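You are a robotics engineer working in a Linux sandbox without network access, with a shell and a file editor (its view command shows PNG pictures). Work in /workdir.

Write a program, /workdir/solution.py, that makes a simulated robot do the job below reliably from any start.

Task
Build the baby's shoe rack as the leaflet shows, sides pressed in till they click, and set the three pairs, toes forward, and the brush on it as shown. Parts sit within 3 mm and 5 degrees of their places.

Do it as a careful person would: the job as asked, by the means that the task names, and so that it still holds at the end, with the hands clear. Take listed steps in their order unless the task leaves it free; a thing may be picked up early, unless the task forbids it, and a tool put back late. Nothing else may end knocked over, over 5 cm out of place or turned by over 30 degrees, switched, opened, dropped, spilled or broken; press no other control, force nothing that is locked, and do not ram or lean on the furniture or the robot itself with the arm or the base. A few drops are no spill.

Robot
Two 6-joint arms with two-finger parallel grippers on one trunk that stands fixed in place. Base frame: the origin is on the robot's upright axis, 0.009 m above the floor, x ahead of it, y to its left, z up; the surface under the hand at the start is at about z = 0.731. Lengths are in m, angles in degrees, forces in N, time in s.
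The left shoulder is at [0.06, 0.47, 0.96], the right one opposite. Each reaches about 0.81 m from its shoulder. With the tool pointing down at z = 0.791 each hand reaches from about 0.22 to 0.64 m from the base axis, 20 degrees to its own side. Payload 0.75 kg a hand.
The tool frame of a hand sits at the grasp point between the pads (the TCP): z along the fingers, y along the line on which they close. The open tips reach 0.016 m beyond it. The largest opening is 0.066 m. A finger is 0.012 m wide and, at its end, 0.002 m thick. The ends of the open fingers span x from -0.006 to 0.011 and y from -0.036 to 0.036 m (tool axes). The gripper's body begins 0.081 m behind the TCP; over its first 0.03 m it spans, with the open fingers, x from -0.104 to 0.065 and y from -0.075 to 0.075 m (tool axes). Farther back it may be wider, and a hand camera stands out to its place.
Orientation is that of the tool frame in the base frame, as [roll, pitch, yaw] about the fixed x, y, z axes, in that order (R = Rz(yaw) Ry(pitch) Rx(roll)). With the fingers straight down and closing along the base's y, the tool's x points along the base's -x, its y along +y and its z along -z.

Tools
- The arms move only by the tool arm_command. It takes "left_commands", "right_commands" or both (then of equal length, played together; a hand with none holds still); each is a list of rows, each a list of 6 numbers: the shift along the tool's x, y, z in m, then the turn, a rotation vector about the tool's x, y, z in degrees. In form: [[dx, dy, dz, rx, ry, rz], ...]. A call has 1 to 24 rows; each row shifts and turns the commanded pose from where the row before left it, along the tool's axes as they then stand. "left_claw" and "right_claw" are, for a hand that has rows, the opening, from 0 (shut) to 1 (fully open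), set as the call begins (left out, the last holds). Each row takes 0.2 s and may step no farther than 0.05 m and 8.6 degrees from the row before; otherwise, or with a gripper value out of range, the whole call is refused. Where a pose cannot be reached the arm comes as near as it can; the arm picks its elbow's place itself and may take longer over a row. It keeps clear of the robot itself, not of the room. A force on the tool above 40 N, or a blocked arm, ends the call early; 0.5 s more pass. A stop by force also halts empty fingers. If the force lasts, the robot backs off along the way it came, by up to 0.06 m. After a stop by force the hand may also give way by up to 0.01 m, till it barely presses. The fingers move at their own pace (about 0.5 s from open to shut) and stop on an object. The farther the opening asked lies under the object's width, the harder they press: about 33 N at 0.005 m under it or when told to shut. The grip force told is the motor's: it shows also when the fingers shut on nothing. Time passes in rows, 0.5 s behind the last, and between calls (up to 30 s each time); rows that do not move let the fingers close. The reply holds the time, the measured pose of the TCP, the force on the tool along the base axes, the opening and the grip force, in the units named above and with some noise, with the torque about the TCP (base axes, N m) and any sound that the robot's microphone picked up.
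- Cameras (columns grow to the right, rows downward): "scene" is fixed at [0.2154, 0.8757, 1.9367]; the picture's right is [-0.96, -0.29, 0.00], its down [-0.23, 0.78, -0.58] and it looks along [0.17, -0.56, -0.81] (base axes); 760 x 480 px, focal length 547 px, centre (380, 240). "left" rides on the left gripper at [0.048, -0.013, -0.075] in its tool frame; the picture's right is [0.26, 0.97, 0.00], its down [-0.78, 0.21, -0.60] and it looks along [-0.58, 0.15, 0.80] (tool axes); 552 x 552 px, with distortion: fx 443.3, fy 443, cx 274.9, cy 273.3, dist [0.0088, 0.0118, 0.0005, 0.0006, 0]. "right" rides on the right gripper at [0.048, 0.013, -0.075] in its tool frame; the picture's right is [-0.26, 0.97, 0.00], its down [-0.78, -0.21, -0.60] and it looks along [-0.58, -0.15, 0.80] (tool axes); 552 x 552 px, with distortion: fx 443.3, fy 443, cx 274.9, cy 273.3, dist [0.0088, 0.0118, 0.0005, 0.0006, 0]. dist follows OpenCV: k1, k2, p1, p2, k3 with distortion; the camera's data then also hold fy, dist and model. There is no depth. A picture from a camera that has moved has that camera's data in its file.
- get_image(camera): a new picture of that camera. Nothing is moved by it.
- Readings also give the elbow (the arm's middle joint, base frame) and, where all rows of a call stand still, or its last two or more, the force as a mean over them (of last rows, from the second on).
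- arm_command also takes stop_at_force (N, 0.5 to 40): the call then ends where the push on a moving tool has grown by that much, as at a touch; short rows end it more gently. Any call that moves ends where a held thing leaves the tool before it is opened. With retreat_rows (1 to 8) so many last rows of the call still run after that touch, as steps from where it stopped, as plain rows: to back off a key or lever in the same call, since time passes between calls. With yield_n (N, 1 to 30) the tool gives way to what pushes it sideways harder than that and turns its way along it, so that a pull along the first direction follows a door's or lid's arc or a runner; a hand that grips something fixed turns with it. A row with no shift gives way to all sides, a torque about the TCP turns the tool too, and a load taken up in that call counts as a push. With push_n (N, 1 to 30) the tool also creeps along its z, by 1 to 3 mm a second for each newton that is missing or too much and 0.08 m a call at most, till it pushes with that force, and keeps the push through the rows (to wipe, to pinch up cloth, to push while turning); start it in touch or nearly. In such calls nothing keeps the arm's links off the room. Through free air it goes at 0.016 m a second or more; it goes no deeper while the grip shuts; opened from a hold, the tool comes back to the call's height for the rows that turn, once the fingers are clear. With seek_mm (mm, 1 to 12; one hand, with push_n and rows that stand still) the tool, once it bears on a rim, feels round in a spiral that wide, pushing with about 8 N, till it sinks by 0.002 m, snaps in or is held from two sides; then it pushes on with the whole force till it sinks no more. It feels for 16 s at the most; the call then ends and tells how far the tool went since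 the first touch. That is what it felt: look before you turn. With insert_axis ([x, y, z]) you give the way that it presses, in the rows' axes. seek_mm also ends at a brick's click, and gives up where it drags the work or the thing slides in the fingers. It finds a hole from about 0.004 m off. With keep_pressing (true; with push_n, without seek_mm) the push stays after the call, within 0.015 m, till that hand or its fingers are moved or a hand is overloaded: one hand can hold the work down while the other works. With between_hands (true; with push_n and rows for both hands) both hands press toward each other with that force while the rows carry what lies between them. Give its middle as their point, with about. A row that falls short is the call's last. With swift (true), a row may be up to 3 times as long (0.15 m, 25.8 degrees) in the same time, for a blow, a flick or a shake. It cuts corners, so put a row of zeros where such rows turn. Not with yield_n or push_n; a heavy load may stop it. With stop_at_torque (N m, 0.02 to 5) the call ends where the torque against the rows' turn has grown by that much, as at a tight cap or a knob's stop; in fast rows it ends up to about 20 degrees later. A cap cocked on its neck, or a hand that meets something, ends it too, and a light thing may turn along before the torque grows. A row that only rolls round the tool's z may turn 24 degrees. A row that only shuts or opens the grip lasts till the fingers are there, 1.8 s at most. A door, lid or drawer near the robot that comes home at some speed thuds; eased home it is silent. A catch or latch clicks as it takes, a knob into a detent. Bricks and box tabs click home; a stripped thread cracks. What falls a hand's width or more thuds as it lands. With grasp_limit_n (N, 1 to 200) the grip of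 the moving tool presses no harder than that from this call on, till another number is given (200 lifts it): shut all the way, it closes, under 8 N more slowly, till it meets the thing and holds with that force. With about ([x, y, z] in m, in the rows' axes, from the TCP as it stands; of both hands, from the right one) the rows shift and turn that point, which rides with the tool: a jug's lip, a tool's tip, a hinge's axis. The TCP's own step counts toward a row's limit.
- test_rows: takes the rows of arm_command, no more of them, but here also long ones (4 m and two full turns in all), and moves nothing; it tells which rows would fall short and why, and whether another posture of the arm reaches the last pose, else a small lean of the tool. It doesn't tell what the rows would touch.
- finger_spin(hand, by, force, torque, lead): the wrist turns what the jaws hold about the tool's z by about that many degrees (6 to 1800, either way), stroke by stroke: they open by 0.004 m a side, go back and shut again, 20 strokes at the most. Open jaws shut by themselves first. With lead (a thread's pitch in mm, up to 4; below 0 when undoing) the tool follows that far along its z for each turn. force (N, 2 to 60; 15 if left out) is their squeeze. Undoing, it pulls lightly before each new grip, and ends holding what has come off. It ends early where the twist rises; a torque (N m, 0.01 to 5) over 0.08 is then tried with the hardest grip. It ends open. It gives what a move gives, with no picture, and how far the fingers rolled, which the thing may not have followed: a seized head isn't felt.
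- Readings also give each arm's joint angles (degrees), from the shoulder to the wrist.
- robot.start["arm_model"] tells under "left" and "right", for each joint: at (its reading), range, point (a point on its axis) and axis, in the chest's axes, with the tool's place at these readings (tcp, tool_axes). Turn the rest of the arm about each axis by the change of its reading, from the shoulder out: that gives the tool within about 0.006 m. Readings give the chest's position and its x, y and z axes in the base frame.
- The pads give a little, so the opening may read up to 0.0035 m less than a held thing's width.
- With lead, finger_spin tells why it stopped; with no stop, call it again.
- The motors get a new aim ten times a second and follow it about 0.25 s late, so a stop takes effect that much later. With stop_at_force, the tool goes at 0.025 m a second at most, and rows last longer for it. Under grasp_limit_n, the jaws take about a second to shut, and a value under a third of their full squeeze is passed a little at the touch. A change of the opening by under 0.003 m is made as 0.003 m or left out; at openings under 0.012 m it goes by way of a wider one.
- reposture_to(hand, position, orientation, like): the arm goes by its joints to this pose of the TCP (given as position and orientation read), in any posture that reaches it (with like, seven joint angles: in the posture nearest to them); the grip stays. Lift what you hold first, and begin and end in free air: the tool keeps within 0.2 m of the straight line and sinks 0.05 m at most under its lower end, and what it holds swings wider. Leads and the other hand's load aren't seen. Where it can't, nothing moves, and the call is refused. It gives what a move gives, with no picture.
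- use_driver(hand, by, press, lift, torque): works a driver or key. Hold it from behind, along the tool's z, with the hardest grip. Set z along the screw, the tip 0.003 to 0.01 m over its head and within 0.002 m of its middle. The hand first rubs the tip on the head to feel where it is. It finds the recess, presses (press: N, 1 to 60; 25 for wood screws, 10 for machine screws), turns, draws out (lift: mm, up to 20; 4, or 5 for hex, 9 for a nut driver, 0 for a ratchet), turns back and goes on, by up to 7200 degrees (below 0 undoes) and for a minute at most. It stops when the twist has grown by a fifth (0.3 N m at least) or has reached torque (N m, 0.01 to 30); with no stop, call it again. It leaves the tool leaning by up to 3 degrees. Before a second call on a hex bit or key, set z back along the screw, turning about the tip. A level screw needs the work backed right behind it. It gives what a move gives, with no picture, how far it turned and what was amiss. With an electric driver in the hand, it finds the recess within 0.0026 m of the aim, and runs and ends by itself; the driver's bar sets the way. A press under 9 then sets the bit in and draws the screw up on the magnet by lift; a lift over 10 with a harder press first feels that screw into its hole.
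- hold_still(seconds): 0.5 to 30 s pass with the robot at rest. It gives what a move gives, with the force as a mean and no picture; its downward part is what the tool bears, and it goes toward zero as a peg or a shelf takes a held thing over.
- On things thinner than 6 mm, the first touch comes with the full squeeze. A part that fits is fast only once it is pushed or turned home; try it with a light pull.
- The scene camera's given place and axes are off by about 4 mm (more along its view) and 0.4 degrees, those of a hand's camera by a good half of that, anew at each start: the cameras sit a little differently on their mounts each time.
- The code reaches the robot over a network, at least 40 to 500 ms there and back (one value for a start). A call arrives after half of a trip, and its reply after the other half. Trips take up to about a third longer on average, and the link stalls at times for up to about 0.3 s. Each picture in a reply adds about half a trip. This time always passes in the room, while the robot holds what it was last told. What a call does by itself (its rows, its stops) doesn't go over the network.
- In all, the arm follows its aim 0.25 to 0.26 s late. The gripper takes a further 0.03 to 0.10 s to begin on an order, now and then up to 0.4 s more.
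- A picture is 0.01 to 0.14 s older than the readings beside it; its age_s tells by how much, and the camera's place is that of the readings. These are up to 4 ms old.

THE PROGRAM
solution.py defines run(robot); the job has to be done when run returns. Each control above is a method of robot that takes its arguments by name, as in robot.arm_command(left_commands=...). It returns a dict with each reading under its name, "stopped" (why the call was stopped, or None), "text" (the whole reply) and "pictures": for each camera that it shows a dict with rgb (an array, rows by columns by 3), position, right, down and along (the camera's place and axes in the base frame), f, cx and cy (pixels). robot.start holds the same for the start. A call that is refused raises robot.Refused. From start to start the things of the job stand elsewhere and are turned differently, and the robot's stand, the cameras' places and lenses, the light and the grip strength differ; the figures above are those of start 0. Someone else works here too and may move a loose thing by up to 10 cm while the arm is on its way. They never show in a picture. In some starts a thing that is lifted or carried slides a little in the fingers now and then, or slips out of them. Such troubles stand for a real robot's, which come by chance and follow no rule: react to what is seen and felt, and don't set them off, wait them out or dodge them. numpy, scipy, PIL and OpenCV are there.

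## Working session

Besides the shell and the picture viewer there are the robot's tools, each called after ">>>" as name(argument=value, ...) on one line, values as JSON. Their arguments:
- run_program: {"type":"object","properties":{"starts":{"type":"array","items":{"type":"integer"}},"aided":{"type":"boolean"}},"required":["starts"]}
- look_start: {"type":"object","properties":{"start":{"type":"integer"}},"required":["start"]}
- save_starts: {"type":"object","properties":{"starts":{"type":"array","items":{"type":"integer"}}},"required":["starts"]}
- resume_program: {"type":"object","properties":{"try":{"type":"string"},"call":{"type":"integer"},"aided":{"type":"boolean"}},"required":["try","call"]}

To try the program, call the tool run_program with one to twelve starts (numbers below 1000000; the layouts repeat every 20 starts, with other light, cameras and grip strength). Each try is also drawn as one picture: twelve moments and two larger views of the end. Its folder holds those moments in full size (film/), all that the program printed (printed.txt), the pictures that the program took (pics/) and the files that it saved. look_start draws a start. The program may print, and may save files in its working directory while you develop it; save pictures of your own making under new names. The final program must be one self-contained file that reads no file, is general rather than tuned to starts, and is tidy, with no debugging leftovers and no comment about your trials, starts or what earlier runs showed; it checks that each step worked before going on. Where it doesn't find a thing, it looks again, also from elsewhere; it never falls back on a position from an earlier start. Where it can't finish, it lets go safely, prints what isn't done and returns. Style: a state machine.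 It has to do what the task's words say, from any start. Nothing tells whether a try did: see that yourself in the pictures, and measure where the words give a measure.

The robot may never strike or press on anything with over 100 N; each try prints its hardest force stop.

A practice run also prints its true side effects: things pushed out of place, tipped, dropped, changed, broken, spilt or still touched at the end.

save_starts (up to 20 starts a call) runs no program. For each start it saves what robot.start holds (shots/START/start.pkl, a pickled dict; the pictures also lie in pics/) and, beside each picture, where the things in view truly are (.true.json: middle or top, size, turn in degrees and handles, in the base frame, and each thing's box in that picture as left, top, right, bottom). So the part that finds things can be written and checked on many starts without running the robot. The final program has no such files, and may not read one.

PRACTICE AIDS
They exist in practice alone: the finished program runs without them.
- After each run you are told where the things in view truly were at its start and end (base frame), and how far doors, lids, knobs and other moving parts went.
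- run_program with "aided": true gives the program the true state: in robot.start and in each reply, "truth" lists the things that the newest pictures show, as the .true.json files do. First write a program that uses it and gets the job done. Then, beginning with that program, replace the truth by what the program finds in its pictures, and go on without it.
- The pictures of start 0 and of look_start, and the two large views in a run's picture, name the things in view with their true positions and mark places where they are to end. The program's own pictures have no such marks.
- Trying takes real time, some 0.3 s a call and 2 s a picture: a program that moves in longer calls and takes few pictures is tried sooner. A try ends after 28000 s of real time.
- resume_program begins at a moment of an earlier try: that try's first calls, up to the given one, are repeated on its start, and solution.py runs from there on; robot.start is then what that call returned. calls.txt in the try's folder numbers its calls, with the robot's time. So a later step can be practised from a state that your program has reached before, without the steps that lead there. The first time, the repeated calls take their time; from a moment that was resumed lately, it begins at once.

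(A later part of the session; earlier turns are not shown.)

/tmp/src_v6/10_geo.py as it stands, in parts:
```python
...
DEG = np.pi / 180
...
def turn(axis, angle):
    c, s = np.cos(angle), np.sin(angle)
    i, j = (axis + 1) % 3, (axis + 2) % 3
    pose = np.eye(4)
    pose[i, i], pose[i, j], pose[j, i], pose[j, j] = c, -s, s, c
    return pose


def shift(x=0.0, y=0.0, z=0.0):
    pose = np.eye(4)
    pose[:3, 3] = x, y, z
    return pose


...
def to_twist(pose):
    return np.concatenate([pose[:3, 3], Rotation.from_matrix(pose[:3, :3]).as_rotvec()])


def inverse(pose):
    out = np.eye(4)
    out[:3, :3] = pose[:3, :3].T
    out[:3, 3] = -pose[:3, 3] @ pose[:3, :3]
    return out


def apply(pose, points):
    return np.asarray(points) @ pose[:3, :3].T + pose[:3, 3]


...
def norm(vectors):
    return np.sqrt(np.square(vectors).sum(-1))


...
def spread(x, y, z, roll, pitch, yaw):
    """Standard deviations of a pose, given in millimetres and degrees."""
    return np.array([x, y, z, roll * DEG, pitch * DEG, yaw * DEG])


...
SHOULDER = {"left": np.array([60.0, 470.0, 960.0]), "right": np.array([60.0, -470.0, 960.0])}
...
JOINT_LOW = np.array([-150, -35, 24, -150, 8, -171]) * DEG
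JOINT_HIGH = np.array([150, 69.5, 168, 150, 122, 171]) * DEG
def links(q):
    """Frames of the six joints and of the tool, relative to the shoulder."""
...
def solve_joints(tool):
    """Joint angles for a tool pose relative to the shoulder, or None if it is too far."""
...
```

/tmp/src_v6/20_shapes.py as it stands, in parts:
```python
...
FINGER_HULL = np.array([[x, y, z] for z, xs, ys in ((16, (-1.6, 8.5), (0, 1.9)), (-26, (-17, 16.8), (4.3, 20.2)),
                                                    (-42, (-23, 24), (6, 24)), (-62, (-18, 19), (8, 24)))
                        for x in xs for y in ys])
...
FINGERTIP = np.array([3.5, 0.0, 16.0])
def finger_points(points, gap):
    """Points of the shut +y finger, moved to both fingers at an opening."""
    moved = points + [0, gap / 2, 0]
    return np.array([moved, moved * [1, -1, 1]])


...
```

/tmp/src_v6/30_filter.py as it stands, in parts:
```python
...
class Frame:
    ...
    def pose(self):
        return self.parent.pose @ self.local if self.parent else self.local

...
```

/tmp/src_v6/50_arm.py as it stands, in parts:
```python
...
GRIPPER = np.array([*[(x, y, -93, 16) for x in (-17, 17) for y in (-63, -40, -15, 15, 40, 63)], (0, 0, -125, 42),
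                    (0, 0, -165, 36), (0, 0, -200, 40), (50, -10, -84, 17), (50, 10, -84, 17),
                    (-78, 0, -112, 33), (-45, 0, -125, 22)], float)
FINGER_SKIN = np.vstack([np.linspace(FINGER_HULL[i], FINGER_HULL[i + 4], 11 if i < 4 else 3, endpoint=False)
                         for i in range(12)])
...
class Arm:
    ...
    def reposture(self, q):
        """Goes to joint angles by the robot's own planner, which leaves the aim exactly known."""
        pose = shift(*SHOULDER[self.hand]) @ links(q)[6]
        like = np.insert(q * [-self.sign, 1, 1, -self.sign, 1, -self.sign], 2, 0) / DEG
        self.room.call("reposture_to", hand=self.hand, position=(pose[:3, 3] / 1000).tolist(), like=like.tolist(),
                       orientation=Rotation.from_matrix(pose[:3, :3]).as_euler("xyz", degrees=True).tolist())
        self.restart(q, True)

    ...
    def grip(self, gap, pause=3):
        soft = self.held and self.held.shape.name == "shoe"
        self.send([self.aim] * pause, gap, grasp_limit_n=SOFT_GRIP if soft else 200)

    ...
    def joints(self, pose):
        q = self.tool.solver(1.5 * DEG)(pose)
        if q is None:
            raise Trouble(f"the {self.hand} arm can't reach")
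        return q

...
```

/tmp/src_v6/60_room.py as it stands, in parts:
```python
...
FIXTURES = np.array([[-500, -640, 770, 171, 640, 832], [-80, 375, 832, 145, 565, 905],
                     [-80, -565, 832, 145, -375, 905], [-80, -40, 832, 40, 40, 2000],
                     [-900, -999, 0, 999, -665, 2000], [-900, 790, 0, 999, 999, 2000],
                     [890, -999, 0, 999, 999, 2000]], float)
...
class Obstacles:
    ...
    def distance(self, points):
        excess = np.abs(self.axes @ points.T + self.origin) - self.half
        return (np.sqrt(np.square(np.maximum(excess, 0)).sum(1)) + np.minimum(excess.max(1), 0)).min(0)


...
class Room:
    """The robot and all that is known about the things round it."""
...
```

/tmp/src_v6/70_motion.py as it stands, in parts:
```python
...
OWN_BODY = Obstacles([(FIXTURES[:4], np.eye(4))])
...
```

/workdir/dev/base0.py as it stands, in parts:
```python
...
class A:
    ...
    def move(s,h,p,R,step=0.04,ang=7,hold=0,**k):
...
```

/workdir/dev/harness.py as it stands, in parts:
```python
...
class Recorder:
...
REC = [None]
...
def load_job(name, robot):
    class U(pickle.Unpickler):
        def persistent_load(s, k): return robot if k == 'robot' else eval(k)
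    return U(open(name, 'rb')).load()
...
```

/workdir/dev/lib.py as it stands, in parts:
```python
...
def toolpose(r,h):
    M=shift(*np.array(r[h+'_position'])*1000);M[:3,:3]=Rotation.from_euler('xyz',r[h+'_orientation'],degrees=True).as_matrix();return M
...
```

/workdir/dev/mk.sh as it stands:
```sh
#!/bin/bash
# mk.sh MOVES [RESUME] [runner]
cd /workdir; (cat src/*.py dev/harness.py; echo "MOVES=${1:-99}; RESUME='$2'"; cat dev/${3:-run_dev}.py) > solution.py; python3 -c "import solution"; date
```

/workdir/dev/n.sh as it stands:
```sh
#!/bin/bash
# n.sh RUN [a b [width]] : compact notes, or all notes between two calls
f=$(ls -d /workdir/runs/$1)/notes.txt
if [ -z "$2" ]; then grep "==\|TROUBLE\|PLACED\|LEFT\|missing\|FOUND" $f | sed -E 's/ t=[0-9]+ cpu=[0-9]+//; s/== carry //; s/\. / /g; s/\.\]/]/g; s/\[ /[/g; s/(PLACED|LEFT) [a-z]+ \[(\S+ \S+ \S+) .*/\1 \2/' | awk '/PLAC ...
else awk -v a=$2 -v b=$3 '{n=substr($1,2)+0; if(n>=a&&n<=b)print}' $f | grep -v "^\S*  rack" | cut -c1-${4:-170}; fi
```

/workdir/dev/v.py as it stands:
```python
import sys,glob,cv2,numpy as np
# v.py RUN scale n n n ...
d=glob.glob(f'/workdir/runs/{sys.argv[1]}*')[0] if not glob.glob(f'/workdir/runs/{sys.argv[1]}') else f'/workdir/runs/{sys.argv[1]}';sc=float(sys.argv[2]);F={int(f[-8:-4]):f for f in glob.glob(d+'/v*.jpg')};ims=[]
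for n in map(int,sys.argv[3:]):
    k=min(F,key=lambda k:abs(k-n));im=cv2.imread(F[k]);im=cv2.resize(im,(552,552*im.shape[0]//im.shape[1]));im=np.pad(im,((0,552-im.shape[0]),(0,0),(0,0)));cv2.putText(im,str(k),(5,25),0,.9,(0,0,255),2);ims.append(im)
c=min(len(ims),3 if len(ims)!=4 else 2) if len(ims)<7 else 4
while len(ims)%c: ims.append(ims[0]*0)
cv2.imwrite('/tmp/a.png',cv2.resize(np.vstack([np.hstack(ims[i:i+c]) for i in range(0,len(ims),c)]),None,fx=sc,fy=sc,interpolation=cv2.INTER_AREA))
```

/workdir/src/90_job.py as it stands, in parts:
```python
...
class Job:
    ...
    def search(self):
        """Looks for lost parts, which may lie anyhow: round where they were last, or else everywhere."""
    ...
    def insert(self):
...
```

```bash
cd /workdir/dev; ./n.sh 033_start151 476 506 120; python3 v.py 033_start151 1 478 482 504 506; grep -l "drag" ../runs/0[12]*/notes.txt; grep -h "\] drag\|LEFT" $(grep -l "\] drag" ../runs/0[12]*/notes.txt) | cut -c1-120 | head -12;  ./n.sh 033_start150 465 500 120
```

```text
[476]  view l pl0:0.90/92/1.2 sl9:0.98/33/1.7 sl10:0.99/19/0.8 si3:0.89/65/0.3 si4:0.94/65/1.0 sl6:0.87/30/2.0 ra11:0.95
[476] PLACED slat [-0.36 -0.14 -0.87 -0.28 -0.17 0.08] 0.59
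[476] == drag t=872 cpu=70 slat 5 left lean15 roll-30 at[-45. -3. 17.] cost 6.66 from [192. 334. 0.] to [238. 422. 0.]
[478]  view l sl5:0.90/36/0.7 ra11:1.00/21/0.8
[481]  view l sl5:1.00/15/1.4
[483]  home 1 1.00 q2 124
[486] drag 6 [-0.11 -1.6 11.22] [-1.07 0.59 -0.91 -0.06 -0.37 0.36]
[487] drag [ 1. -0.5 -1.7] [ 0.16 1.5 6.48 0.57 -0.01 0.24]
[490]  view l sl5!:0.00/10/0.2
[491]  view r pl0:1.00/50/1.0 si4:0.95/42/0.9 sl8:1.00/8/0.4 sl10:0.97/27/0.7 sl9:0.95/29/0.8 si3:0.99/44/0.5 sl6:0.92/2
[493]  view l ra11:0.97/47/1.4 sl5!:0.44/50/4.0
[495]  view l ra11:1.00/21/0.4 sl5!:0.67/32/5.0
[495] LEFT slat [ 0.27 0.19 -0. -0. 0. -0.1 ] 19.20
[495] == search t=916
[497]  view l ra11:0.89/27/0.3 ra12:0.99/46/0.6
[499]  view l ra11:0.91/26/1.1
[499] rough slat [199.84 318.89 8.82] 0.46951124
[501]  view l pl0:0.89/9/1.0 ra11:1.00/29/0.3
[504]  view r pl0:1.00/19/0.6 ra11:1.00/11/0.9
[506]  view l pl0:0.97/38/0.8 ra12:0.99/28/0.6 ra11:1.00/65/1.0 si4:1.00/13/0.8
[506] rough slat [193.67 337.96 17.48] 1.122257
[506] finds (0.76 0.87 True) (0.75 0.85 False) (0.75 0.85 False)
[506] notches [ -2.35 -15.7 2.35 15.7 ]
[506] FOUND slat [188.85 340.37 0.14 1.61 -1.32 -87.74] face 0
[506] == unload t=941
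../runs/026_start111/notes.txt
../runs/026_start113/notes.txt
../runs/026_start117/notes.txt
../runs/026_start118/notes.txt
../runs/027_start111/notes.txt
[71] drag [-1. -2.3 7.9] [ 0.42 -1.06 0.95 0.02 -0.21 0.1 ]
[72] drag [-1.9 1.2 0.4] [ 1.17 -0.7 0.83 -0.09 0.13 0.04]
[86] drag [-0.4 1.2 0.9] [ 9.28 -0.47 4.63 -0.02 1.17 -0.03]
[87] drag [ 2.5 2.7 -0.8] [19.55 7.89 16.97 -0.93 2.58 0.22]
[69] drag [5.1 1.8 9.1] [ 1.59 1.24 -0.88 -0.21 0.38 0.02]
[70] drag [ 2.2 1. -0.5] [-16.38 -3.76 10.2 0.74 -1.74 0.37]
[77] drag [ 3.6 -3.4 9.3] [-5.44 -6.14 -1.2 0.6 -1.01 0.09]
[78] drag [ 2.4 -4.2 9.9] [ -4.66 -13.08 -0.3 0.87 -1.04 0.41]
[63] drag [-0.4 0.6 6.2] [ 0.15 5.37 -0.66 -0.32 0.04 -0.3 ]
[64] drag [2.9 4.7 3.6] [14.52 25.68 10.06 -1.53 1.76 -1.25]
[77] drag [ 1.3 -0.9 6.4] [-1.79 -0.12 -0.2 -0.03 -0.29 0.37]
[78] drag [ 3.2 -2.3 -1.1] [19.69 -9.37 14.07 1.58 2.35 -0.19]
[466]  view l sl5:1.00/8/0.4 sl10:0.79/11/0.3 si4:0.97/31/1.1 sl6:0.98/21/0.6 ra12:0.98/39/1.8 sl9:0.98/15/1.0
[467]  view r pl0:0.83/30/0.5 si3:0.99/67/0.9 sl7:0.97/38/0.8 si4:0.96/71/0.8 sl5:1.00/25/0.5 sl8:1.00/22/0.5 ra12:1.00/
[467] PLACED slat [ 0.14 0.36 -0.99 -0.26 -0.08 0.02] 0.71
[467] == carry t=945 cpu=64 slat 6 left lean-0 roll-16 at[-30. 1. 6.] cost 6.50 from [211. 369. 0.] SLOT [ 0. -46. 29.]
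[469]  view l ra12:0.99/20/1.3 sl6:0.97/40/1.0
[470] EXTRA {'left hand out of reach, approached as far as the arm can': "row 22 (row 22: the arm would meet the robot's
[470] TROUBLE approach the left arm was stopped: out of reach
[472] == carry t=961 cpu=66 slat 6 left lean-0 roll-16 at[-30. 1. 6.] cost 8.01 from [210. 369. 0.] SLOT [ 0. -46. 29.]
[474]  view l pl0:0.91/46/1.2 si4:0.98/48/0.4 sl10:0.96/6/0.9 sl5:1.00/8/0.4 sl6:0.95/54/1.1 ra12:0.99/28/0.6
[475] EXTRA {'left hand out of reach, approached as far as the arm can': "row 6 (row 6: the arm would meet the robot's b
[475] TROUBLE approach the left arm was stopped: out of reach
[477] == carry t=971 cpu=70 slat 6 left lean10 roll-24 at[0. 1. 9.] cost 9.43 from [211. 369. 0.] to [543. 598. 0.]
[479]  view l pl0:0.91/37/1.5 si4:0.98/32/0.5 sl10!:1.00/6/0.6 ra12:0.94/44/1.1 sl5:1.00/6/0.1 sl6:1.00/28/0.8
[480] EXTRA {'left hand out of reach, approached as far as the arm can': "row 4 (row 4: the arm would meet the robot's b
[480] TROUBLE approach the left arm was stopped: out of reach
[482] == drag t=983 cpu=77 slat 6 left lean-0 roll-16 at[-85. 0. 16.] cost 4.48 from [210. 370. 0.] to [251. 461. 0.]
[484]  view l pl0:1.00/34/0.4 si4:1.00/14/0.7 ra12:1.00/52/1.0 sl6:1.00/34/1.1 sl10:0.97/10/0.7
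[487]  view l pl0:0.99/57/0.8 si4:1.00/17/0.9 sl6:1.00/11/0.8 sl10!:0.95/6/1.0
[489]  home 1 0.97 q2 135
[491] drag 3 [0.02 0.45 7.49] [ 0.74 -0.53 -0.29 0.12 0.07 -0.05]
[492] drag [-2.2 -4.8 12.5] [-6.17 -2.59 1.06 0.44 -0.41 0.35]
[495]  view l ra12:1.00/6/1.2 sl5!:0.60/8/0.3
[496]  view r pl0:0.79/29/0.4 si3:0.98/66/0.8 sl7:0.97/38/0.6 si4:0.96/78/0.9 sl8:1.00/23/0.3 sl5:1.00/25/0.3 sl9:0.98/5
[496] LEFT slat [-7.73 3.54 -0.01 -0. -0. 0.37] 1.03
[496] == carry t=1012 cpu=78 slat 6 left lean-0 roll-8 at[-0. 0. 6.] cost 1.57 from [248. 453. -0.] SLOT [ -0. -46. 29.]
[498]  view l pl0:0.76/17/0.8 si4:0.92/9/0.5 ra12:0.99/51/1.5 sl6:0.93/60/1.2
```

View /tmp/a.png

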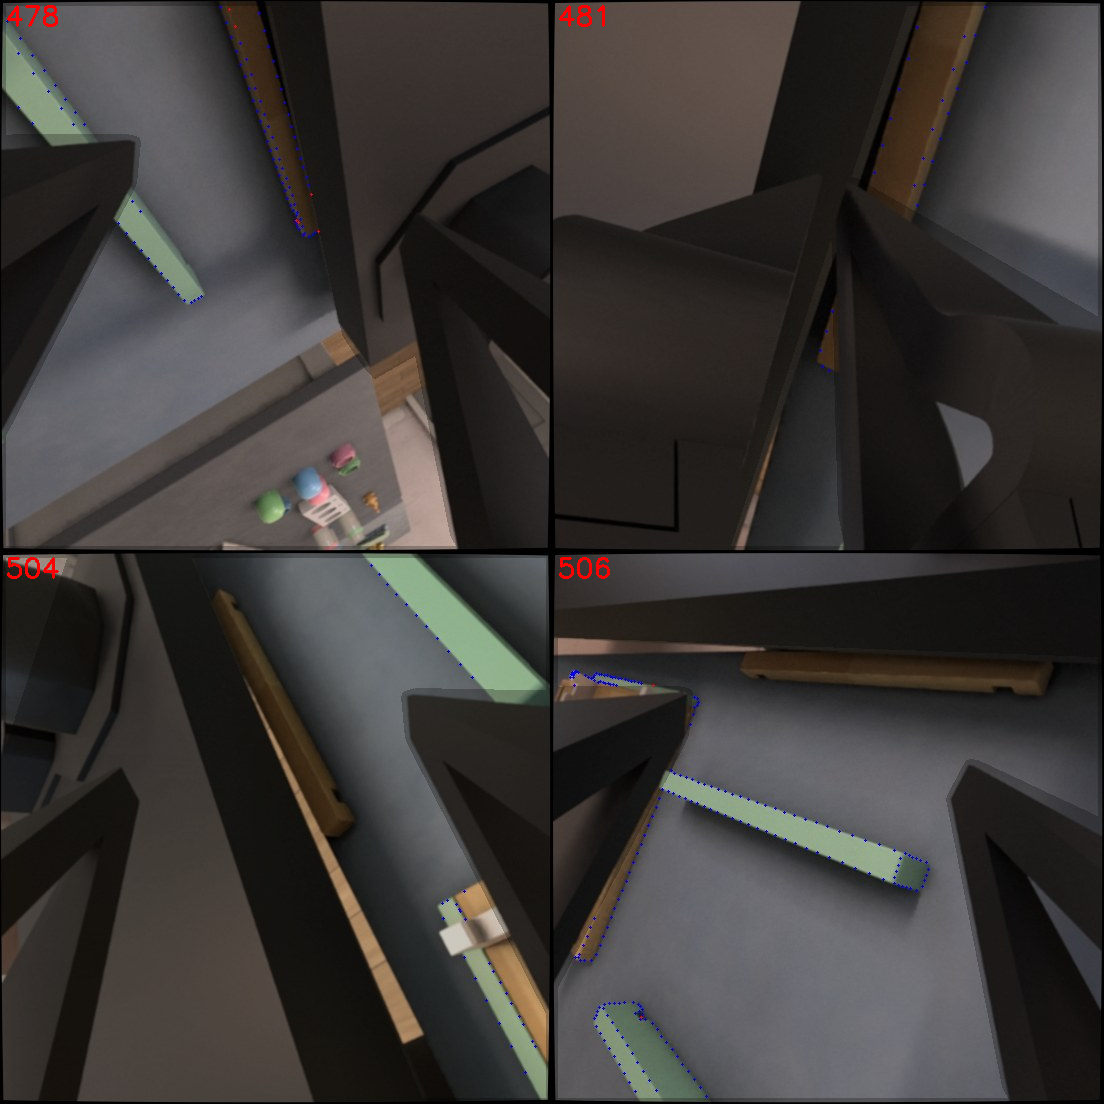

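```bash
cd /workdir/dev; grep -h "out of reach" ../runs/033_start150/notes.txt | head -1 | cut -c1-400; cat run_lim.py | head -40; grep -n "FINGER_HULL =\|FINGERTIP =" -A4 ../src/*.py | cut -d- -f3- | head -24; grep -n "def finger_points" -A6 ../src/*.py | cut -d- -f3-; grep -n "def obstacles" -B12 -A10 ../src/60_room.py
```

```text
[470] EXTRA {'left hand out of reach, approached as far as the arm can': "row 22 (row 22: the arm would meet the robot's body; short by 0.003 m and 4.0 degrees)"}
def run(robot):
    rec = REC[0] = Recorder(robot); R = Room(rec); a = R.arms[0]
    a.reposture(a.rest)
    for q1 in (55, 62, 65, 66, 67, 68, 68.5, 69, 69.5, 70, 70.5, 71, 72, 66):
        q = np.array([10, q1, 28, 0, 42, 0]) * DEG
        try: a.send([q] * 4, None)
        except Trouble as t: note(t); a.aim = q
        note(q1, np.degrees(a.tool.q), rec.log[-1][2]['left_joint angles'])
26, (-17, 16.8), (4.3, 20.2)),
                                                    (-42, (-23, 24), (6, 24)), (-62, (-18, 19), (8, 24)))
                        for x in xs for y in ys])
FINGER_EDGES = np.array([[[8.63, 0.04, 16.26], [-10.13, -0.18, -0.36], [0, 0, 1]],
                         [[8.29, 1.98, 15.82], [7.03, 15.34, -35.06], [0, 1, 1]],

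../src/20_shapes.py:205:FINGERTIP = np.array([3.5, 0.0, 16.0])


def finger_points(points, gap):
    """Points of the shut +y finger, moved to both fingers at an opening."""
../src/20_shapes.py:208:def finger_points(points, gap):
    """Points of the shut +y finger, moved to both fingers at an opening."""
    moved = points + [0, gap / 2, 0]
    return np.array([moved, moved * [1, -1, 1]])


class FingerShape:
97-        return self.arms[arm is self.arms[0]]
98-
99-    def holder_of(self, part):
100-        return next((arm for arm in self.arms if arm.held is part), None)
101-
102-    def missing(self):
103-        return [part for part in self.parts if not part.known and part is not self.leaflet]
104-
105-    def solids(self, without=()):
106-        return [(FIXTURES, self.base.pose)] + [(part.shape.solids, part.pose) for part in self.parts
107-                                               if part.known and part not in without]
108-
109:    def obstacles(self, without=(), more=()):
110-        """All that is in the arms' way; what is missing may lie anywhere on the table or on the rack."""
111-        unknown = shift(z=105 if not self.holder.known else 35 if self.missing() else 0)
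112-        heaped = [(part.shape.solids, unknown @ part.pose) for part in self.built() if self.missing()]
113-        return Obstacles([(TABLE_TOP, unknown), *self.solids(without), *heaped, *more])
114-
115-    def bodies(self, view, without=()):
116-        to_camera = inverse(view.pose)
117-        return [(part.shape, to_camera @ part.pose) for part in self.parts if part.known and part not in without]
118-
119-    def built(self):
```

```bash
cd /workdir/dev; cat > run_self.py <<'E'
def run(robot):
    rec = REC[0] = Recorder(robot); R = Room(rec); rng = np.random.default_rng(1); out = []
    for a in R.arms: a.reposture(a.rest)
    for a, gap, n in ((R.arms[0], 0, 250), (R.arms[0], 26, 250), (R.arms[1], 26, 100)):
        S = shift(*SHOULDER[a.hand]); a.grip(gap); a.reposture(a.rest); k = 0
        while k < n:
            tilt = rng.uniform(0, 65) * DEG; az = rng.normal(0, 1.0)
            T = shift(300, a.sign * rng.uniform(100, 620), rng.choice([752, 752, 765, rng.uniform(750, 830)])) @ turn(2, az) @ turn(1, np.pi + tilt) @ turn(2, rng.uniform(-np.pi, np.pi)) @ shift(*-FINGERTIP)
            def cl(T):
                d = OWN_BODY.distance(apply(T, np.vstack([GRIPPER[:, :3], *finger_points(FINGER_SKIN, gap)])))
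                return min(d[len(GRIPPER):].min(), (d[:len(GRIPPER)] - GRIPPER[:, 3]).min())
            for _ in range(200):
                if cl(T) < 36: break
                T = shift(-1) @ T
            poses = [shift(-2.5 * i) @ T for i in range(21)]
            qs = [solve_joints(inverse(S) @ p) for p in (shift(20, 0, 130) @ poses[0], poses[0], poses[-1])]
            if any(q is None or not ((JOINT_LOW < q) & (q < JOINT_HIGH)).all() for q in qs): continue
            k += 1
            P = [S @ a.commanded, S @ links((a.rest + qs[0]) / 2)[6], shift(20, 0, 130) @ poses[0]] + poses
            rows = (np.array([to_twist(inverse(p) @ q) for p, q in zip(P, P[1:])]) / spread(1000, 1000, 1000, 1, 1, 1)).tolist()
            try: r = robot.test_rows(**{a.hand + '_commands': rows})['text']
            except robot.Refused as e: r = 'refused ' + str(e)
            out.append((a.hand, gap, T, r))
    pickle.dump(out, open('self.pkl', 'wb'))
E
./mk.sh 1 '' run_self
```

```text
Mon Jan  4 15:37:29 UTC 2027
```

>>> run_program(starts=[151], aided=true)

```text
start 151: the program ran to its end; ended at 176 s after 608 calls; force stops 0; side effects: none; picture: runs/034_start151/film.png
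truly, at the start (base frame, m): rack plinth middle [0.362, 0.017, 0.754], turned -91.0 degrees; rack slat middle [0.219, 0.316, 0.754], turned -89.0 degrees; rack slat middle [0.335, 0.297, 0.754], turned -88.0 degrees; heel rail middle [0.299, 0.317, 0.762], turned -87.0 degrees; rack slat middle [0.375, 0.314, 0.754], turned -84.0 degrees; rack slat middle [0.432, 0.335, 0.754], turned -82.0 degrees; rack slat middle [0.573, 0.232, 0.754], turned -80.0 degrees; heel rail middle [0.498, 0.361, 0.762], turned -90.0 degrees; pram shoe middle [0.671, -0.257, 0.76], turned 96.0 degrees; pram shoe middle [0.507, -0.436, 0.76], turned -101.0 degrees; pram shoe middle [0.573, -0.213, 0.76], turned 176.0 degrees; pram shoe middle [0.29, -0.401, 0.76], turned 97.0 degrees; pram shoe middle [0.331, -0.268, 0.76], turned 88.0 degrees; pram shoe middle [0.417, -0.341, 0.76], turned 85.0 degrees; small shoe brush middle [0.613, -0.06, 0.759], turned -169.0 degrees; stepped side middle [0.375, -0.156, 0.799], turned -88.0 degrees
truly, at the end (base frame, m): rack plinth middle [0.362, 0.017, 0.754], turned -91.0 degrees; rack slat middle [0.219, 0.316, 0.754], turned -89.0 degrees; rack slat middle [0.335, 0.297, 0.754], turned -88.0 degrees; heel rail middle [0.299, 0.317, 0.762], turned -87.0 degrees; rack slat middle [0.375, 0.314, 0.754], turned -84.0 degrees; rack slat middle [0.432, 0.335, 0.754], turned -82.0 degrees; rack slat middle [0.573, 0.232, 0.754], turned -80.0 degrees; heel rail middle [0.498, 0.361, 0.762], turned -90.0 degrees; pram shoe middle [0.671, -0.257, 0.76], turned 96.0 degrees; pram shoe middle [0.507, -0.436, 0.76], turned -101.0 degrees; pram shoe middle [0.573, -0.213, 0.76], turned 176.0 degrees; pram shoe middle [0.29, -0.401, 0.76], turned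 97.0 degrees; pram shoe middle [0.331, -0.268, 0.76], turned 88.0 degrees; pram shoe middle [0.417, -0.341, 0.76], turned 85.0 degrees; small shoe brush middle [0.613, -0.06, 0.759], turned -169.0 degrees; stepped side middle [0.375, -0.156, 0.799], turned -88.0 degrees
```

```bash
cd /workdir/dev; python3 - <<'E'
import pickle
D=pickle.load(open('/workdir/runs/034_start151/self.pkl','rb'))
for d in D[:3]: print(d[3][:420],'\n')
E
```

```text
left hand would fall short: row 15, 16, 17, 18, 19, 20, 21, 22, 23 (row 15: the arm would meet the robot's body; short by 0.003 m and 0.0 degrees; no clear posture reaches the last pose from here; it does with the tool turned by [2.0, 13.0, -7.0] degrees about the base axes) 

left hand would fall short: row 18, 19, 20, 21, 22, 23 (row 18: the arm would meet the robot's body; short by 0.005 m and 0.0 degrees; no clear posture reaches the last pose from here) 

left hand would fall short: row 14, 15, 16, 17, 18, 19, 20, 21, 22, 23 (row 14: the arm would meet the robot's body; short by 0.003 m and 0.0 degrees; no clear posture reaches the last pose from here) 
```

```bash
cd /workdir/dev; cat > sc1.py <<'E'
from lib import *
D=pickle.load(open('/workdir/runs/034_start151/self.pkl','rb'));B=[];odd=0
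for h,gap,T,t in D:
    m=re.search(r"\(row (\d+): the arm would meet the robot's body; short by (\S+) m and (\S+)",t)
    if not m or int(m.group(1))<4: odd+=1;continue
    B.append((h,gap,shift(-2.5*(int(m.group(1))-3)+1000*float(m.group(2)))@T))
def cl(T,gap):
    d = OWN_BODY.distance(apply(T, np.vstack([GRIPPER[:, :3], *finger_points(FINGER_SKIN, gap)])));n=len(GRIPPER)
    return d[n:].min(),(d[:n]-GRIPPER[:,3]).min(),d[n:].argmin()%len(FINGER_SKIN),(d[:n]-GRIPPER[:,3]).argmin()
if __name__=='__main__':
    A=np.array([cl(T,g) for h,g,T in B]);print(len(B),odd)
    f=A[:,0]<A[:,1]
    print('fingers',np.percentile(A[f,0],[0,5,25,50,75,95,100]),'body',np.percentile(A[~f,1],[0,5,25,50,75,95,100]))
    g=A[:,0]<A[:,1]-12
    for z0,z1 in((10,20),(0,10),(-10,0),(-20,-10),(-45,-20),(-70,-45)):
        z=FINGER_SKIN[A[:,2].astype(int),2];k=g&(z>=z0)&(z<z1)
        if k.sum(): print(z0,k.sum(),np.percentile(A[k,0],[0,10,50,90,100]).round(1))
    for i in range(len(GRIPPER)):
        k=(A[:,1]<A[:,0]-3)&(A[:,3]==i)
        if k.sum(): print(GRIPPER[i],k.sum(),np.percentile(A[k,1],[0,10,50,90,100]).round(1))
    print(FINGER_HULL)
E
python3 sc1.py
```

```text
508 92
fingers [-4.772  4.436  5.641  7.012  8.013  9.332 18.136] body [-38.527  -2.145   3.074   7.416  11.312  19.293  26.416]
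10 113 [-3.2  4.9  7.5  8.3  9.1]
0 71 [-4.8  4.1  5.3  6.8  7.1]
-10 12 [1.6 3.9 5.5 7.4 8. ]
-20 5 [4.7 5.2 6.8 7.2 7.3]
-45 43 [-0.3  6.9  7.9  9.2 10.6]
[-17. -63. -93.  16.] 12 [-3.8  1.5  7.7 14.  24.3]
[-17.  63. -93.  16.] 18 [ 1.6  1.8 16.7 21.  26.4]
[ 17. -63. -93.  16.] 27 [-2.9 -0.   7.5 12.5 14.1]
[ 17.  63. -93.  16.] 20 [-3.5  0.   8.6 16.4 19.3]
[   0.    0. -125.   42.] 1 [9.1 9.1 9.1 9.1 9.1]
[ 50. -10. -84.  17.] 22 [-1.3  0.8  3.2  9.2 15.7]
[ 50.  10. -84.  17.] 16 [-4.1 -2.9  0.9  5.9 11.9]
[ -78.    0. -112.   33.] 46 [-38.5   0.6   8.7  18.5  20.6]
[[ -1.6   0.   16. ]
 [ -1.6   1.9  16. ]
 [  8.5   0.   16. ]
 [  8.5   1.9  16. ]
 [-17.    4.3 -26. ]
 [-17.   20.2 -26. ]
 [ 16.8   4.3 -26. ]
 [ 16.8  20.2 -26. ]
 [-23.    6.  -42. ]
 [-23.   24.  -42. ]
 [ 24.    6.  -42. ]
 [ 24.   24.  -42. ]
 [-18.    8.  -62. ]
 [-18.   24.  -62. ]
 [ 19.    8.  -62. ]
 [ 19.   24.  -62. ]]
```

```bash
cd /workdir/dev; cat > sc2.py <<'E'
from sc1 import *
A=np.array([cl(T,g) for h,g,T in B])
for (h,g,T),a in sorted(zip(B,A),key=lambda x:(x[1][3],x[1][1])):
    if a[0]>11 and a[1]>13:
        c=apply(T,GRIPPER[int(a[3]),:3]);F=FIXTURES[:4];n=np.clip(c,F[:,:3],F[:,3:]);j=norm(n-c).argmin()
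        print(h[0],g,a[:2].round(),int(a[3]),j,n[j].round(),apply(inverse(T),n[j]).round())
E
python3 sc2.py | awk 'NR%2' | sed 's/\. / /g;s/  */ /g'
```

```text
l 26 [14 13.] 0 0 [171 118 832.] [-18 -84 -73.]
l 26 [18 22.] 0 1 [145 465 874.] [-37 -94 -85.]
l 0 [14 14.] 5 0 [171 253 832.] [-16 80 -68.]
l 0 [50 16.] 5 0 [171 504 832.] [-19 76 -63.]
l 26 [28 17.] 5 1 [145 428 887.] [-22 95 -91.]
r 26 [28 18.] 5 2 [ 145 -464 872.] [-31 94 -92.]
l 0 [43 20.] 5 0 [171 514 832.] [-19 85 -65.]
l 0 [35 21.] 5 1 [145 517 881.] [-35 95 -88.]
l 26 [33 26.] 5 1 [145 504 884.] [-19 105 -86.]
r 26 [15 21.] 6 2 [ 145 -467 870.] [ 36 -93 -84.]
l 26 [21 16.] 11 1 [145 439 874.] [ 39 87 -93.]
l 0 [27 19.] 11 0 [171 450 832.] [ 30 65 -60.]
l 26 [36 14.] 17 1 [145 493 905.] [-79 0 -65.]
l 26 [80 14.] 17 0 [171 369 788.] [-119 23 -114.]
l 26 [78 15.] 17 0 [171 512 832.] [-118 1 -85.]
l 0 [45 16.] 17 1 [145 531 886.] [-123 -7 -94.]
l 26 [41 18.] 17 1 [145 437 896.] [-117 -33 -110.]
l 26 [89 19.] 17 0 [171 491 832.] [-114 -26 -84.]
r 26 [51 20.] 17 2 [ 145 -441 880.] [-128 -3 -93.]
```

```bash
cd /workdir/dev; cat > /tmp/q.py <<'E'
import sys;sys.path.insert(0,'/workdir/dev')
from sc1 import *
for n in (472,477,482):
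    J=load_job('/workdir/runs/033_start150/job%04d.pkl'%n,None);how=J.move.take;arm=how.arm
    for h in (0,15,30,45,60):
        q=arm.joints(shift(z=h)@J.move.part.pose@how.grasp.tool);T=shift(*SHOULDER[arm.hand])@links(q)[6]
        print(n,h,np.round(cl(T,how.gap)),np.round(cl(T,66)),end=' | ')
    print()
L=pickle.load(open('/workdir/runs/033_start150/log.pkl','rb'))
for n in (470,475,480): r=L[n-1][2];print(len(L[n-1][1]['left_commands']),L[n-1][1].get('left_claw'),np.round(cl(toolpose(r,'left'),66)),re.search('row \d.*degrees\)',r['text']).group(0))
E
python3 /tmp/q.py | sed 's/\. / /g;s/  */ /g'
```

```text
472 0 [19 17 65 6.] [-1 17 65 6.] | 472 15 [19 27 65 6.] [-1 27 65 6.] | 472 30 [19 27 55 6.] [-1 27 53 6.] | 472 45 [20 28 53 6.] [ 2 28 42 6.] | 472 60 [23 31 40 6.] [ 4 31 38 6.] | 
477 0 [19 17 65 0.] [-1 17 65 0.] | 477 15 [19 27 65 6.] [-1 27 65 6.] | 477 30 [20 27 55 6.] [-1 27 53 6.] | 477 45 [20 27 53 6.] [ 2 27 42 6.] | 477 60 [23 31 40 6.] [ 4 31 38 6.] | 
482 0 [24 23 47 0.] [ 5 23 47 0.] | 482 15 [24 34 47 6.] [ 5 34 47 6.] | 482 30 [24 34 47 6.] [ 5 34 47 6.] | 482 45 [25 36 21 6.] [ 6 36 18 6.] | 482 60 [25 41 17 6.] [ 7 41 15 6.] | 
24 0.36502025659167925 [ 7 46 38 6.] row 22 (row 22: the arm would meet the robot's body; short by 0.003 m and 4.0 degrees)
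8 0.36502025659167925 [ 8 39 37 6.] row 6 (row 6: the arm would meet the robot's body; short by 0.007 m and 3.0 degrees)
6 0.37504012333314346 [ 8 44 14 6.] row 4 (row 4: the arm would meet the robot's body; short by 0.006 m and 1.0 degrees)/tmp/q.py:10: SyntaxWarning: invalid escape sequence '\d'
  for n in (470,475,480): r=L[n-1][2];print(len(L[n-1][1]['left_commands']),L[n-1][1].get('left_claw'),np.round(cl(toolpose(r,'left'),66)),re.search('row \d.*degrees\)',r['text']).group(0))
```

```bash
cd /workdir/dev; sed -n 158,203p ../src/20_shapes.py; grep -n "def inland" -A6 ../src/60_room.py; grep -n "def map_table" -A22 ../src/60_room.py; grep -n "FIXTURES =" -B3 -A6 ../src/*.py | cut -d- -f3-; cat p1.py | head -30
```

```text
def variants_of(shape):
    """The shapes that look like this one at first sight."""
    return [SHOES[shape.paint, curve] for curve in (1, -1)] if shape.name == "shoe" else [shape]


def long_axis(shape):
    return int(shape.bounds[4] > shape.bounds[3])


def middle_of(shape):
    return (shape.bounds[:3] + shape.bounds[3:]) / 2


def turned_over(shape, quarters, flip=0):
    """Quarter turns round a shape's length, and perhaps a turn end for end, about its middle."""
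    middle = shift(*middle_of(shape))
    return middle @ turn(long_axis(shape), quarters * np.pi / 2) @ turn(2, flip * np.pi) @ inverse(middle)


@functools.cache
def resting(shape, face):
    """The pose of a shape that lies on the table after `face` quarter turns round its length."""
    pose = turn(long_axis(shape), face * np.pi / 2) @ shift(z=-shape.bounds[5] / 2)
    return shift(z=-apply(pose, corners(shape.bounds))[:, 2].min()) @ pose


def face_of(shape, pose):
    return max(range(4), key=lambda face: resting(shape, face)[2, :3] @ pose[2, :3])


def laid_flat(shape, pose):
    """The nearest pose in which a shape lies flat on the table, the plinth or a tier."""
    rest = resting(shape, face_of(shape, pose))
    centre, offset = apply(pose, middle_of(shape)), apply(rest, middle_of(shape))
    level = min((0, PLINTH_TOP, *TIER), key=lambda level: abs(centre[2] - offset[2] - level))
    return shift(*centre[:2], level) @ turn(2, heading(pose @ inverse(rest))) @ shift(*-offset[:2]) @ rest


# The finger on the +y side with the gripper shut, in the tool frame: its hull, and the three
# edges that its camera sees against the room (start, way, outward direction).
FINGER_HULL = np.array([[x, y, z] for z, xs, ys in ((16, (-1.6, 8.5), (0, 1.9)), (-26, (-17, 16.8), (4.3, 20.2)),
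                                                    (-42, (-23, 24), (6, 24)), (-62, (-18, 19), (8, 24)))
                        for x in xs for y in ys])
FINGER_EDGES = np.array([[[8.63, 0.04, 16.26], [-10.13, -0.18, -0.36], [0, 0, 1]],
                         [[8.29, 1.98, 15.82], [7.03, 15.34, -35.06], [0, 1, 1]],
256:    def inland(self, points):
257-        return sample(self.table, (points[..., :2] - MAP[0, 0]) / MAP_CELL)
258-
259-    def candidates(self, views, shape, count):
260-        """Pairs of opposite poses at which a shape that stands on the table fits the colours best."""
261-        half, shoe = (shape.bounds[3:5] - shape.bounds[:2]) / 2, shape.name == "shoe"
262-        height = 25 if shape is FULL_HOLDER else shape.bounds[5] - (9 if shoe else 3)
239:    def map_table(self, views):
240-        """Notes for each cell of the map how far it lies inside what was seen to be the table top."""
241-        bare = np.uint8(self.paint_map(views, [TABLE], 0)[0] > 0.5)
242-        for part in self.parts:
243-            if part.known and part is not self.leaflet:
244-                cells = (apply(part.pose, corners(part.shape.bounds))[:, :2] - MAP[0, 0]) / MAP_CELL
245-                cv2.fillConvexPoly(bare, cv2.convexHull(np.int32(cells)), 1)
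246-        bare = np.pad(cv2.medianBlur(bare, 5), 20)
247-        top = binary_fill_holes(cv2.morphologyEx(bare, cv2.MORPH_CLOSE, np.ones((17, 17), np.uint8)))
248-        labels = cv2.connectedComponents(np.uint8(top))[1]
249-        top = np.uint8(labels == np.bincount(labels[top]).argmax())
250-        self.table = MAP_CELL * cv2.distanceTransform(top, cv2.DIST_L2, 3)[20:-20, 20:-20]
251-
252-    def table_area(self):
253-        """The cells of the map that are on the table top or close by."""
254-        return (cv2.dilate(self.table, np.ones((21, 21), np.uint8)) > 0) & (MAP[..., 0] > 180)
255-
256-    def inland(self, points):
257-        return sample(self.table, (points[..., :2] - MAP[0, 0]) / MAP_CELL)
258-
259-    def candidates(self, views, shape, count):
260-        """Pairs of opposite poses at which a shape that stands on the table fits the colours best."""
261-        half, shoe = (shape.bounds[3:5] - shape.bounds[:2]) / 2, shape.name == "shoe"
LYING, TILTED, SLID = spread(1, 1, 0.01, 0.001, 0.001, 1), spread(*[1.5] * 6), spread(5, 1, 5, 3, 6, 2)
PUSHED, ROUGHLY = LYING * [12, 12, 1, 1, 1, 3], LYING * [5, 5, 1, 1, 1, 3]
# The robot's platform, arm bases and mast, and the bounds that the arms keep to, in the base frame.
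640, 770, 171, 640, 832], [-80, 375, 832, 145, 565, 905],
                     [-80, -565, 832, 145, -375, 905], [-80, -40, 832, 40, 40, 2000],
                     [-900, -999, 0, 999, -665, 2000], [-900, 790, 0, 999, 999, 2000],
                     [890, -999, 0, 999, 999, 2000]], float)
TABLE_TOP = np.array([[-2000.0, -2000.0, -300.0, 2000.0, 2000.0, 0.0]])
MAP_CELL = 3.0
MAP = np.stack(np.meshgrid(np.arange(130, 880, MAP_CELL), np.arange(-690, 720, MAP_CELL)), -1)
from lib import *
def truth_room(n):
    st=pickle.load(open(f'/workdir/shots/{n}/start.pkl','rb'));tr=truth(n);R=Room(Record(start=st,get_image=lambda camera:st));R.base.nominal=shift(z=-tr[0]['foot_top_z'][0]*1e3)
    v=R.shoot(R.scene)
    for t in tr:
        nm=[k for k in('plinth','slat','rail','brush','shoe','side') if k in t['name']][0];c=[p for p in R.parts if p.shape.name==nm and not p.known]
        if nm!='side' and c: c[0].settle(None,shift(*np.array(t['centre'][:2])*1e3)@turn(2,(t['yaw']+180*(nm=='shoe'))*DEG),LYING)
    R.match(v,R.plinth);R.discover_leaflet(v);fake_table(R)
    O=Obstacles(R.solids());R.holder.settle(None,max((shift(*R.plinth.pose[:3,3]+[x,y,0])@turn(2,a*DEG) for x in range(-60,61,15) for y in range(-230,-180,10) for a in range(-104,-73,3)),key=lambda P:O.distance(apply(P,skin(HOLDER))).min()),LYING)
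    for side, x in zip(R.parts[3:5], (-HOLDER_X, HOLDER_X)): side.settle(R.holder, shift(x, 0, HOLDER_FLOOR), LYING)
    R.pieces=[p for p in R.pieces if p.known or p.settle(None,shift(450,560),LYING) or 1]
    return R
def simulate(R):
    s=''
    for k in range(40):
        filled=[p.slot for p in R.pieces]
        slots = next(filter(None, ([slot for slot in step if slot not in filled] for step in STEPS)), None)
        if not slots: return s+f' DONE {k}'
        m=next(filter(None, moves_toward(R, slots)), None)
        if not m: return s+f' FAIL {slots[0].shape.name}'
        g=gdesc(m.take.grasp).split()
        if not m.slot or m.cost>4 or g[1] not in('roll0','roll-0'): s+=f' {m.part.shape.name[:2]}{R.parts.index(m.part)}{m.take.arm.hand[0].upper()}{g[0][4:]}/{g[1][4:]}({m.cost:.0f})'+('' if m.slot else f'>z{m.leave.pose[2,3]:.0f}')
        else: s+='.'
        m.part.settle(None,m.leave.pose,LYING);m.part.slot=m.slot
    return s+' LOOP'
if __name__=='__main__':
  for n in map(int,sys.argv[1:]):
    R=truth_room(n);t=time.time();print(f'{n} L{int(R.leaflet.known)}:',simulate(R),round(time.time()-t),'s',flush=True)
```

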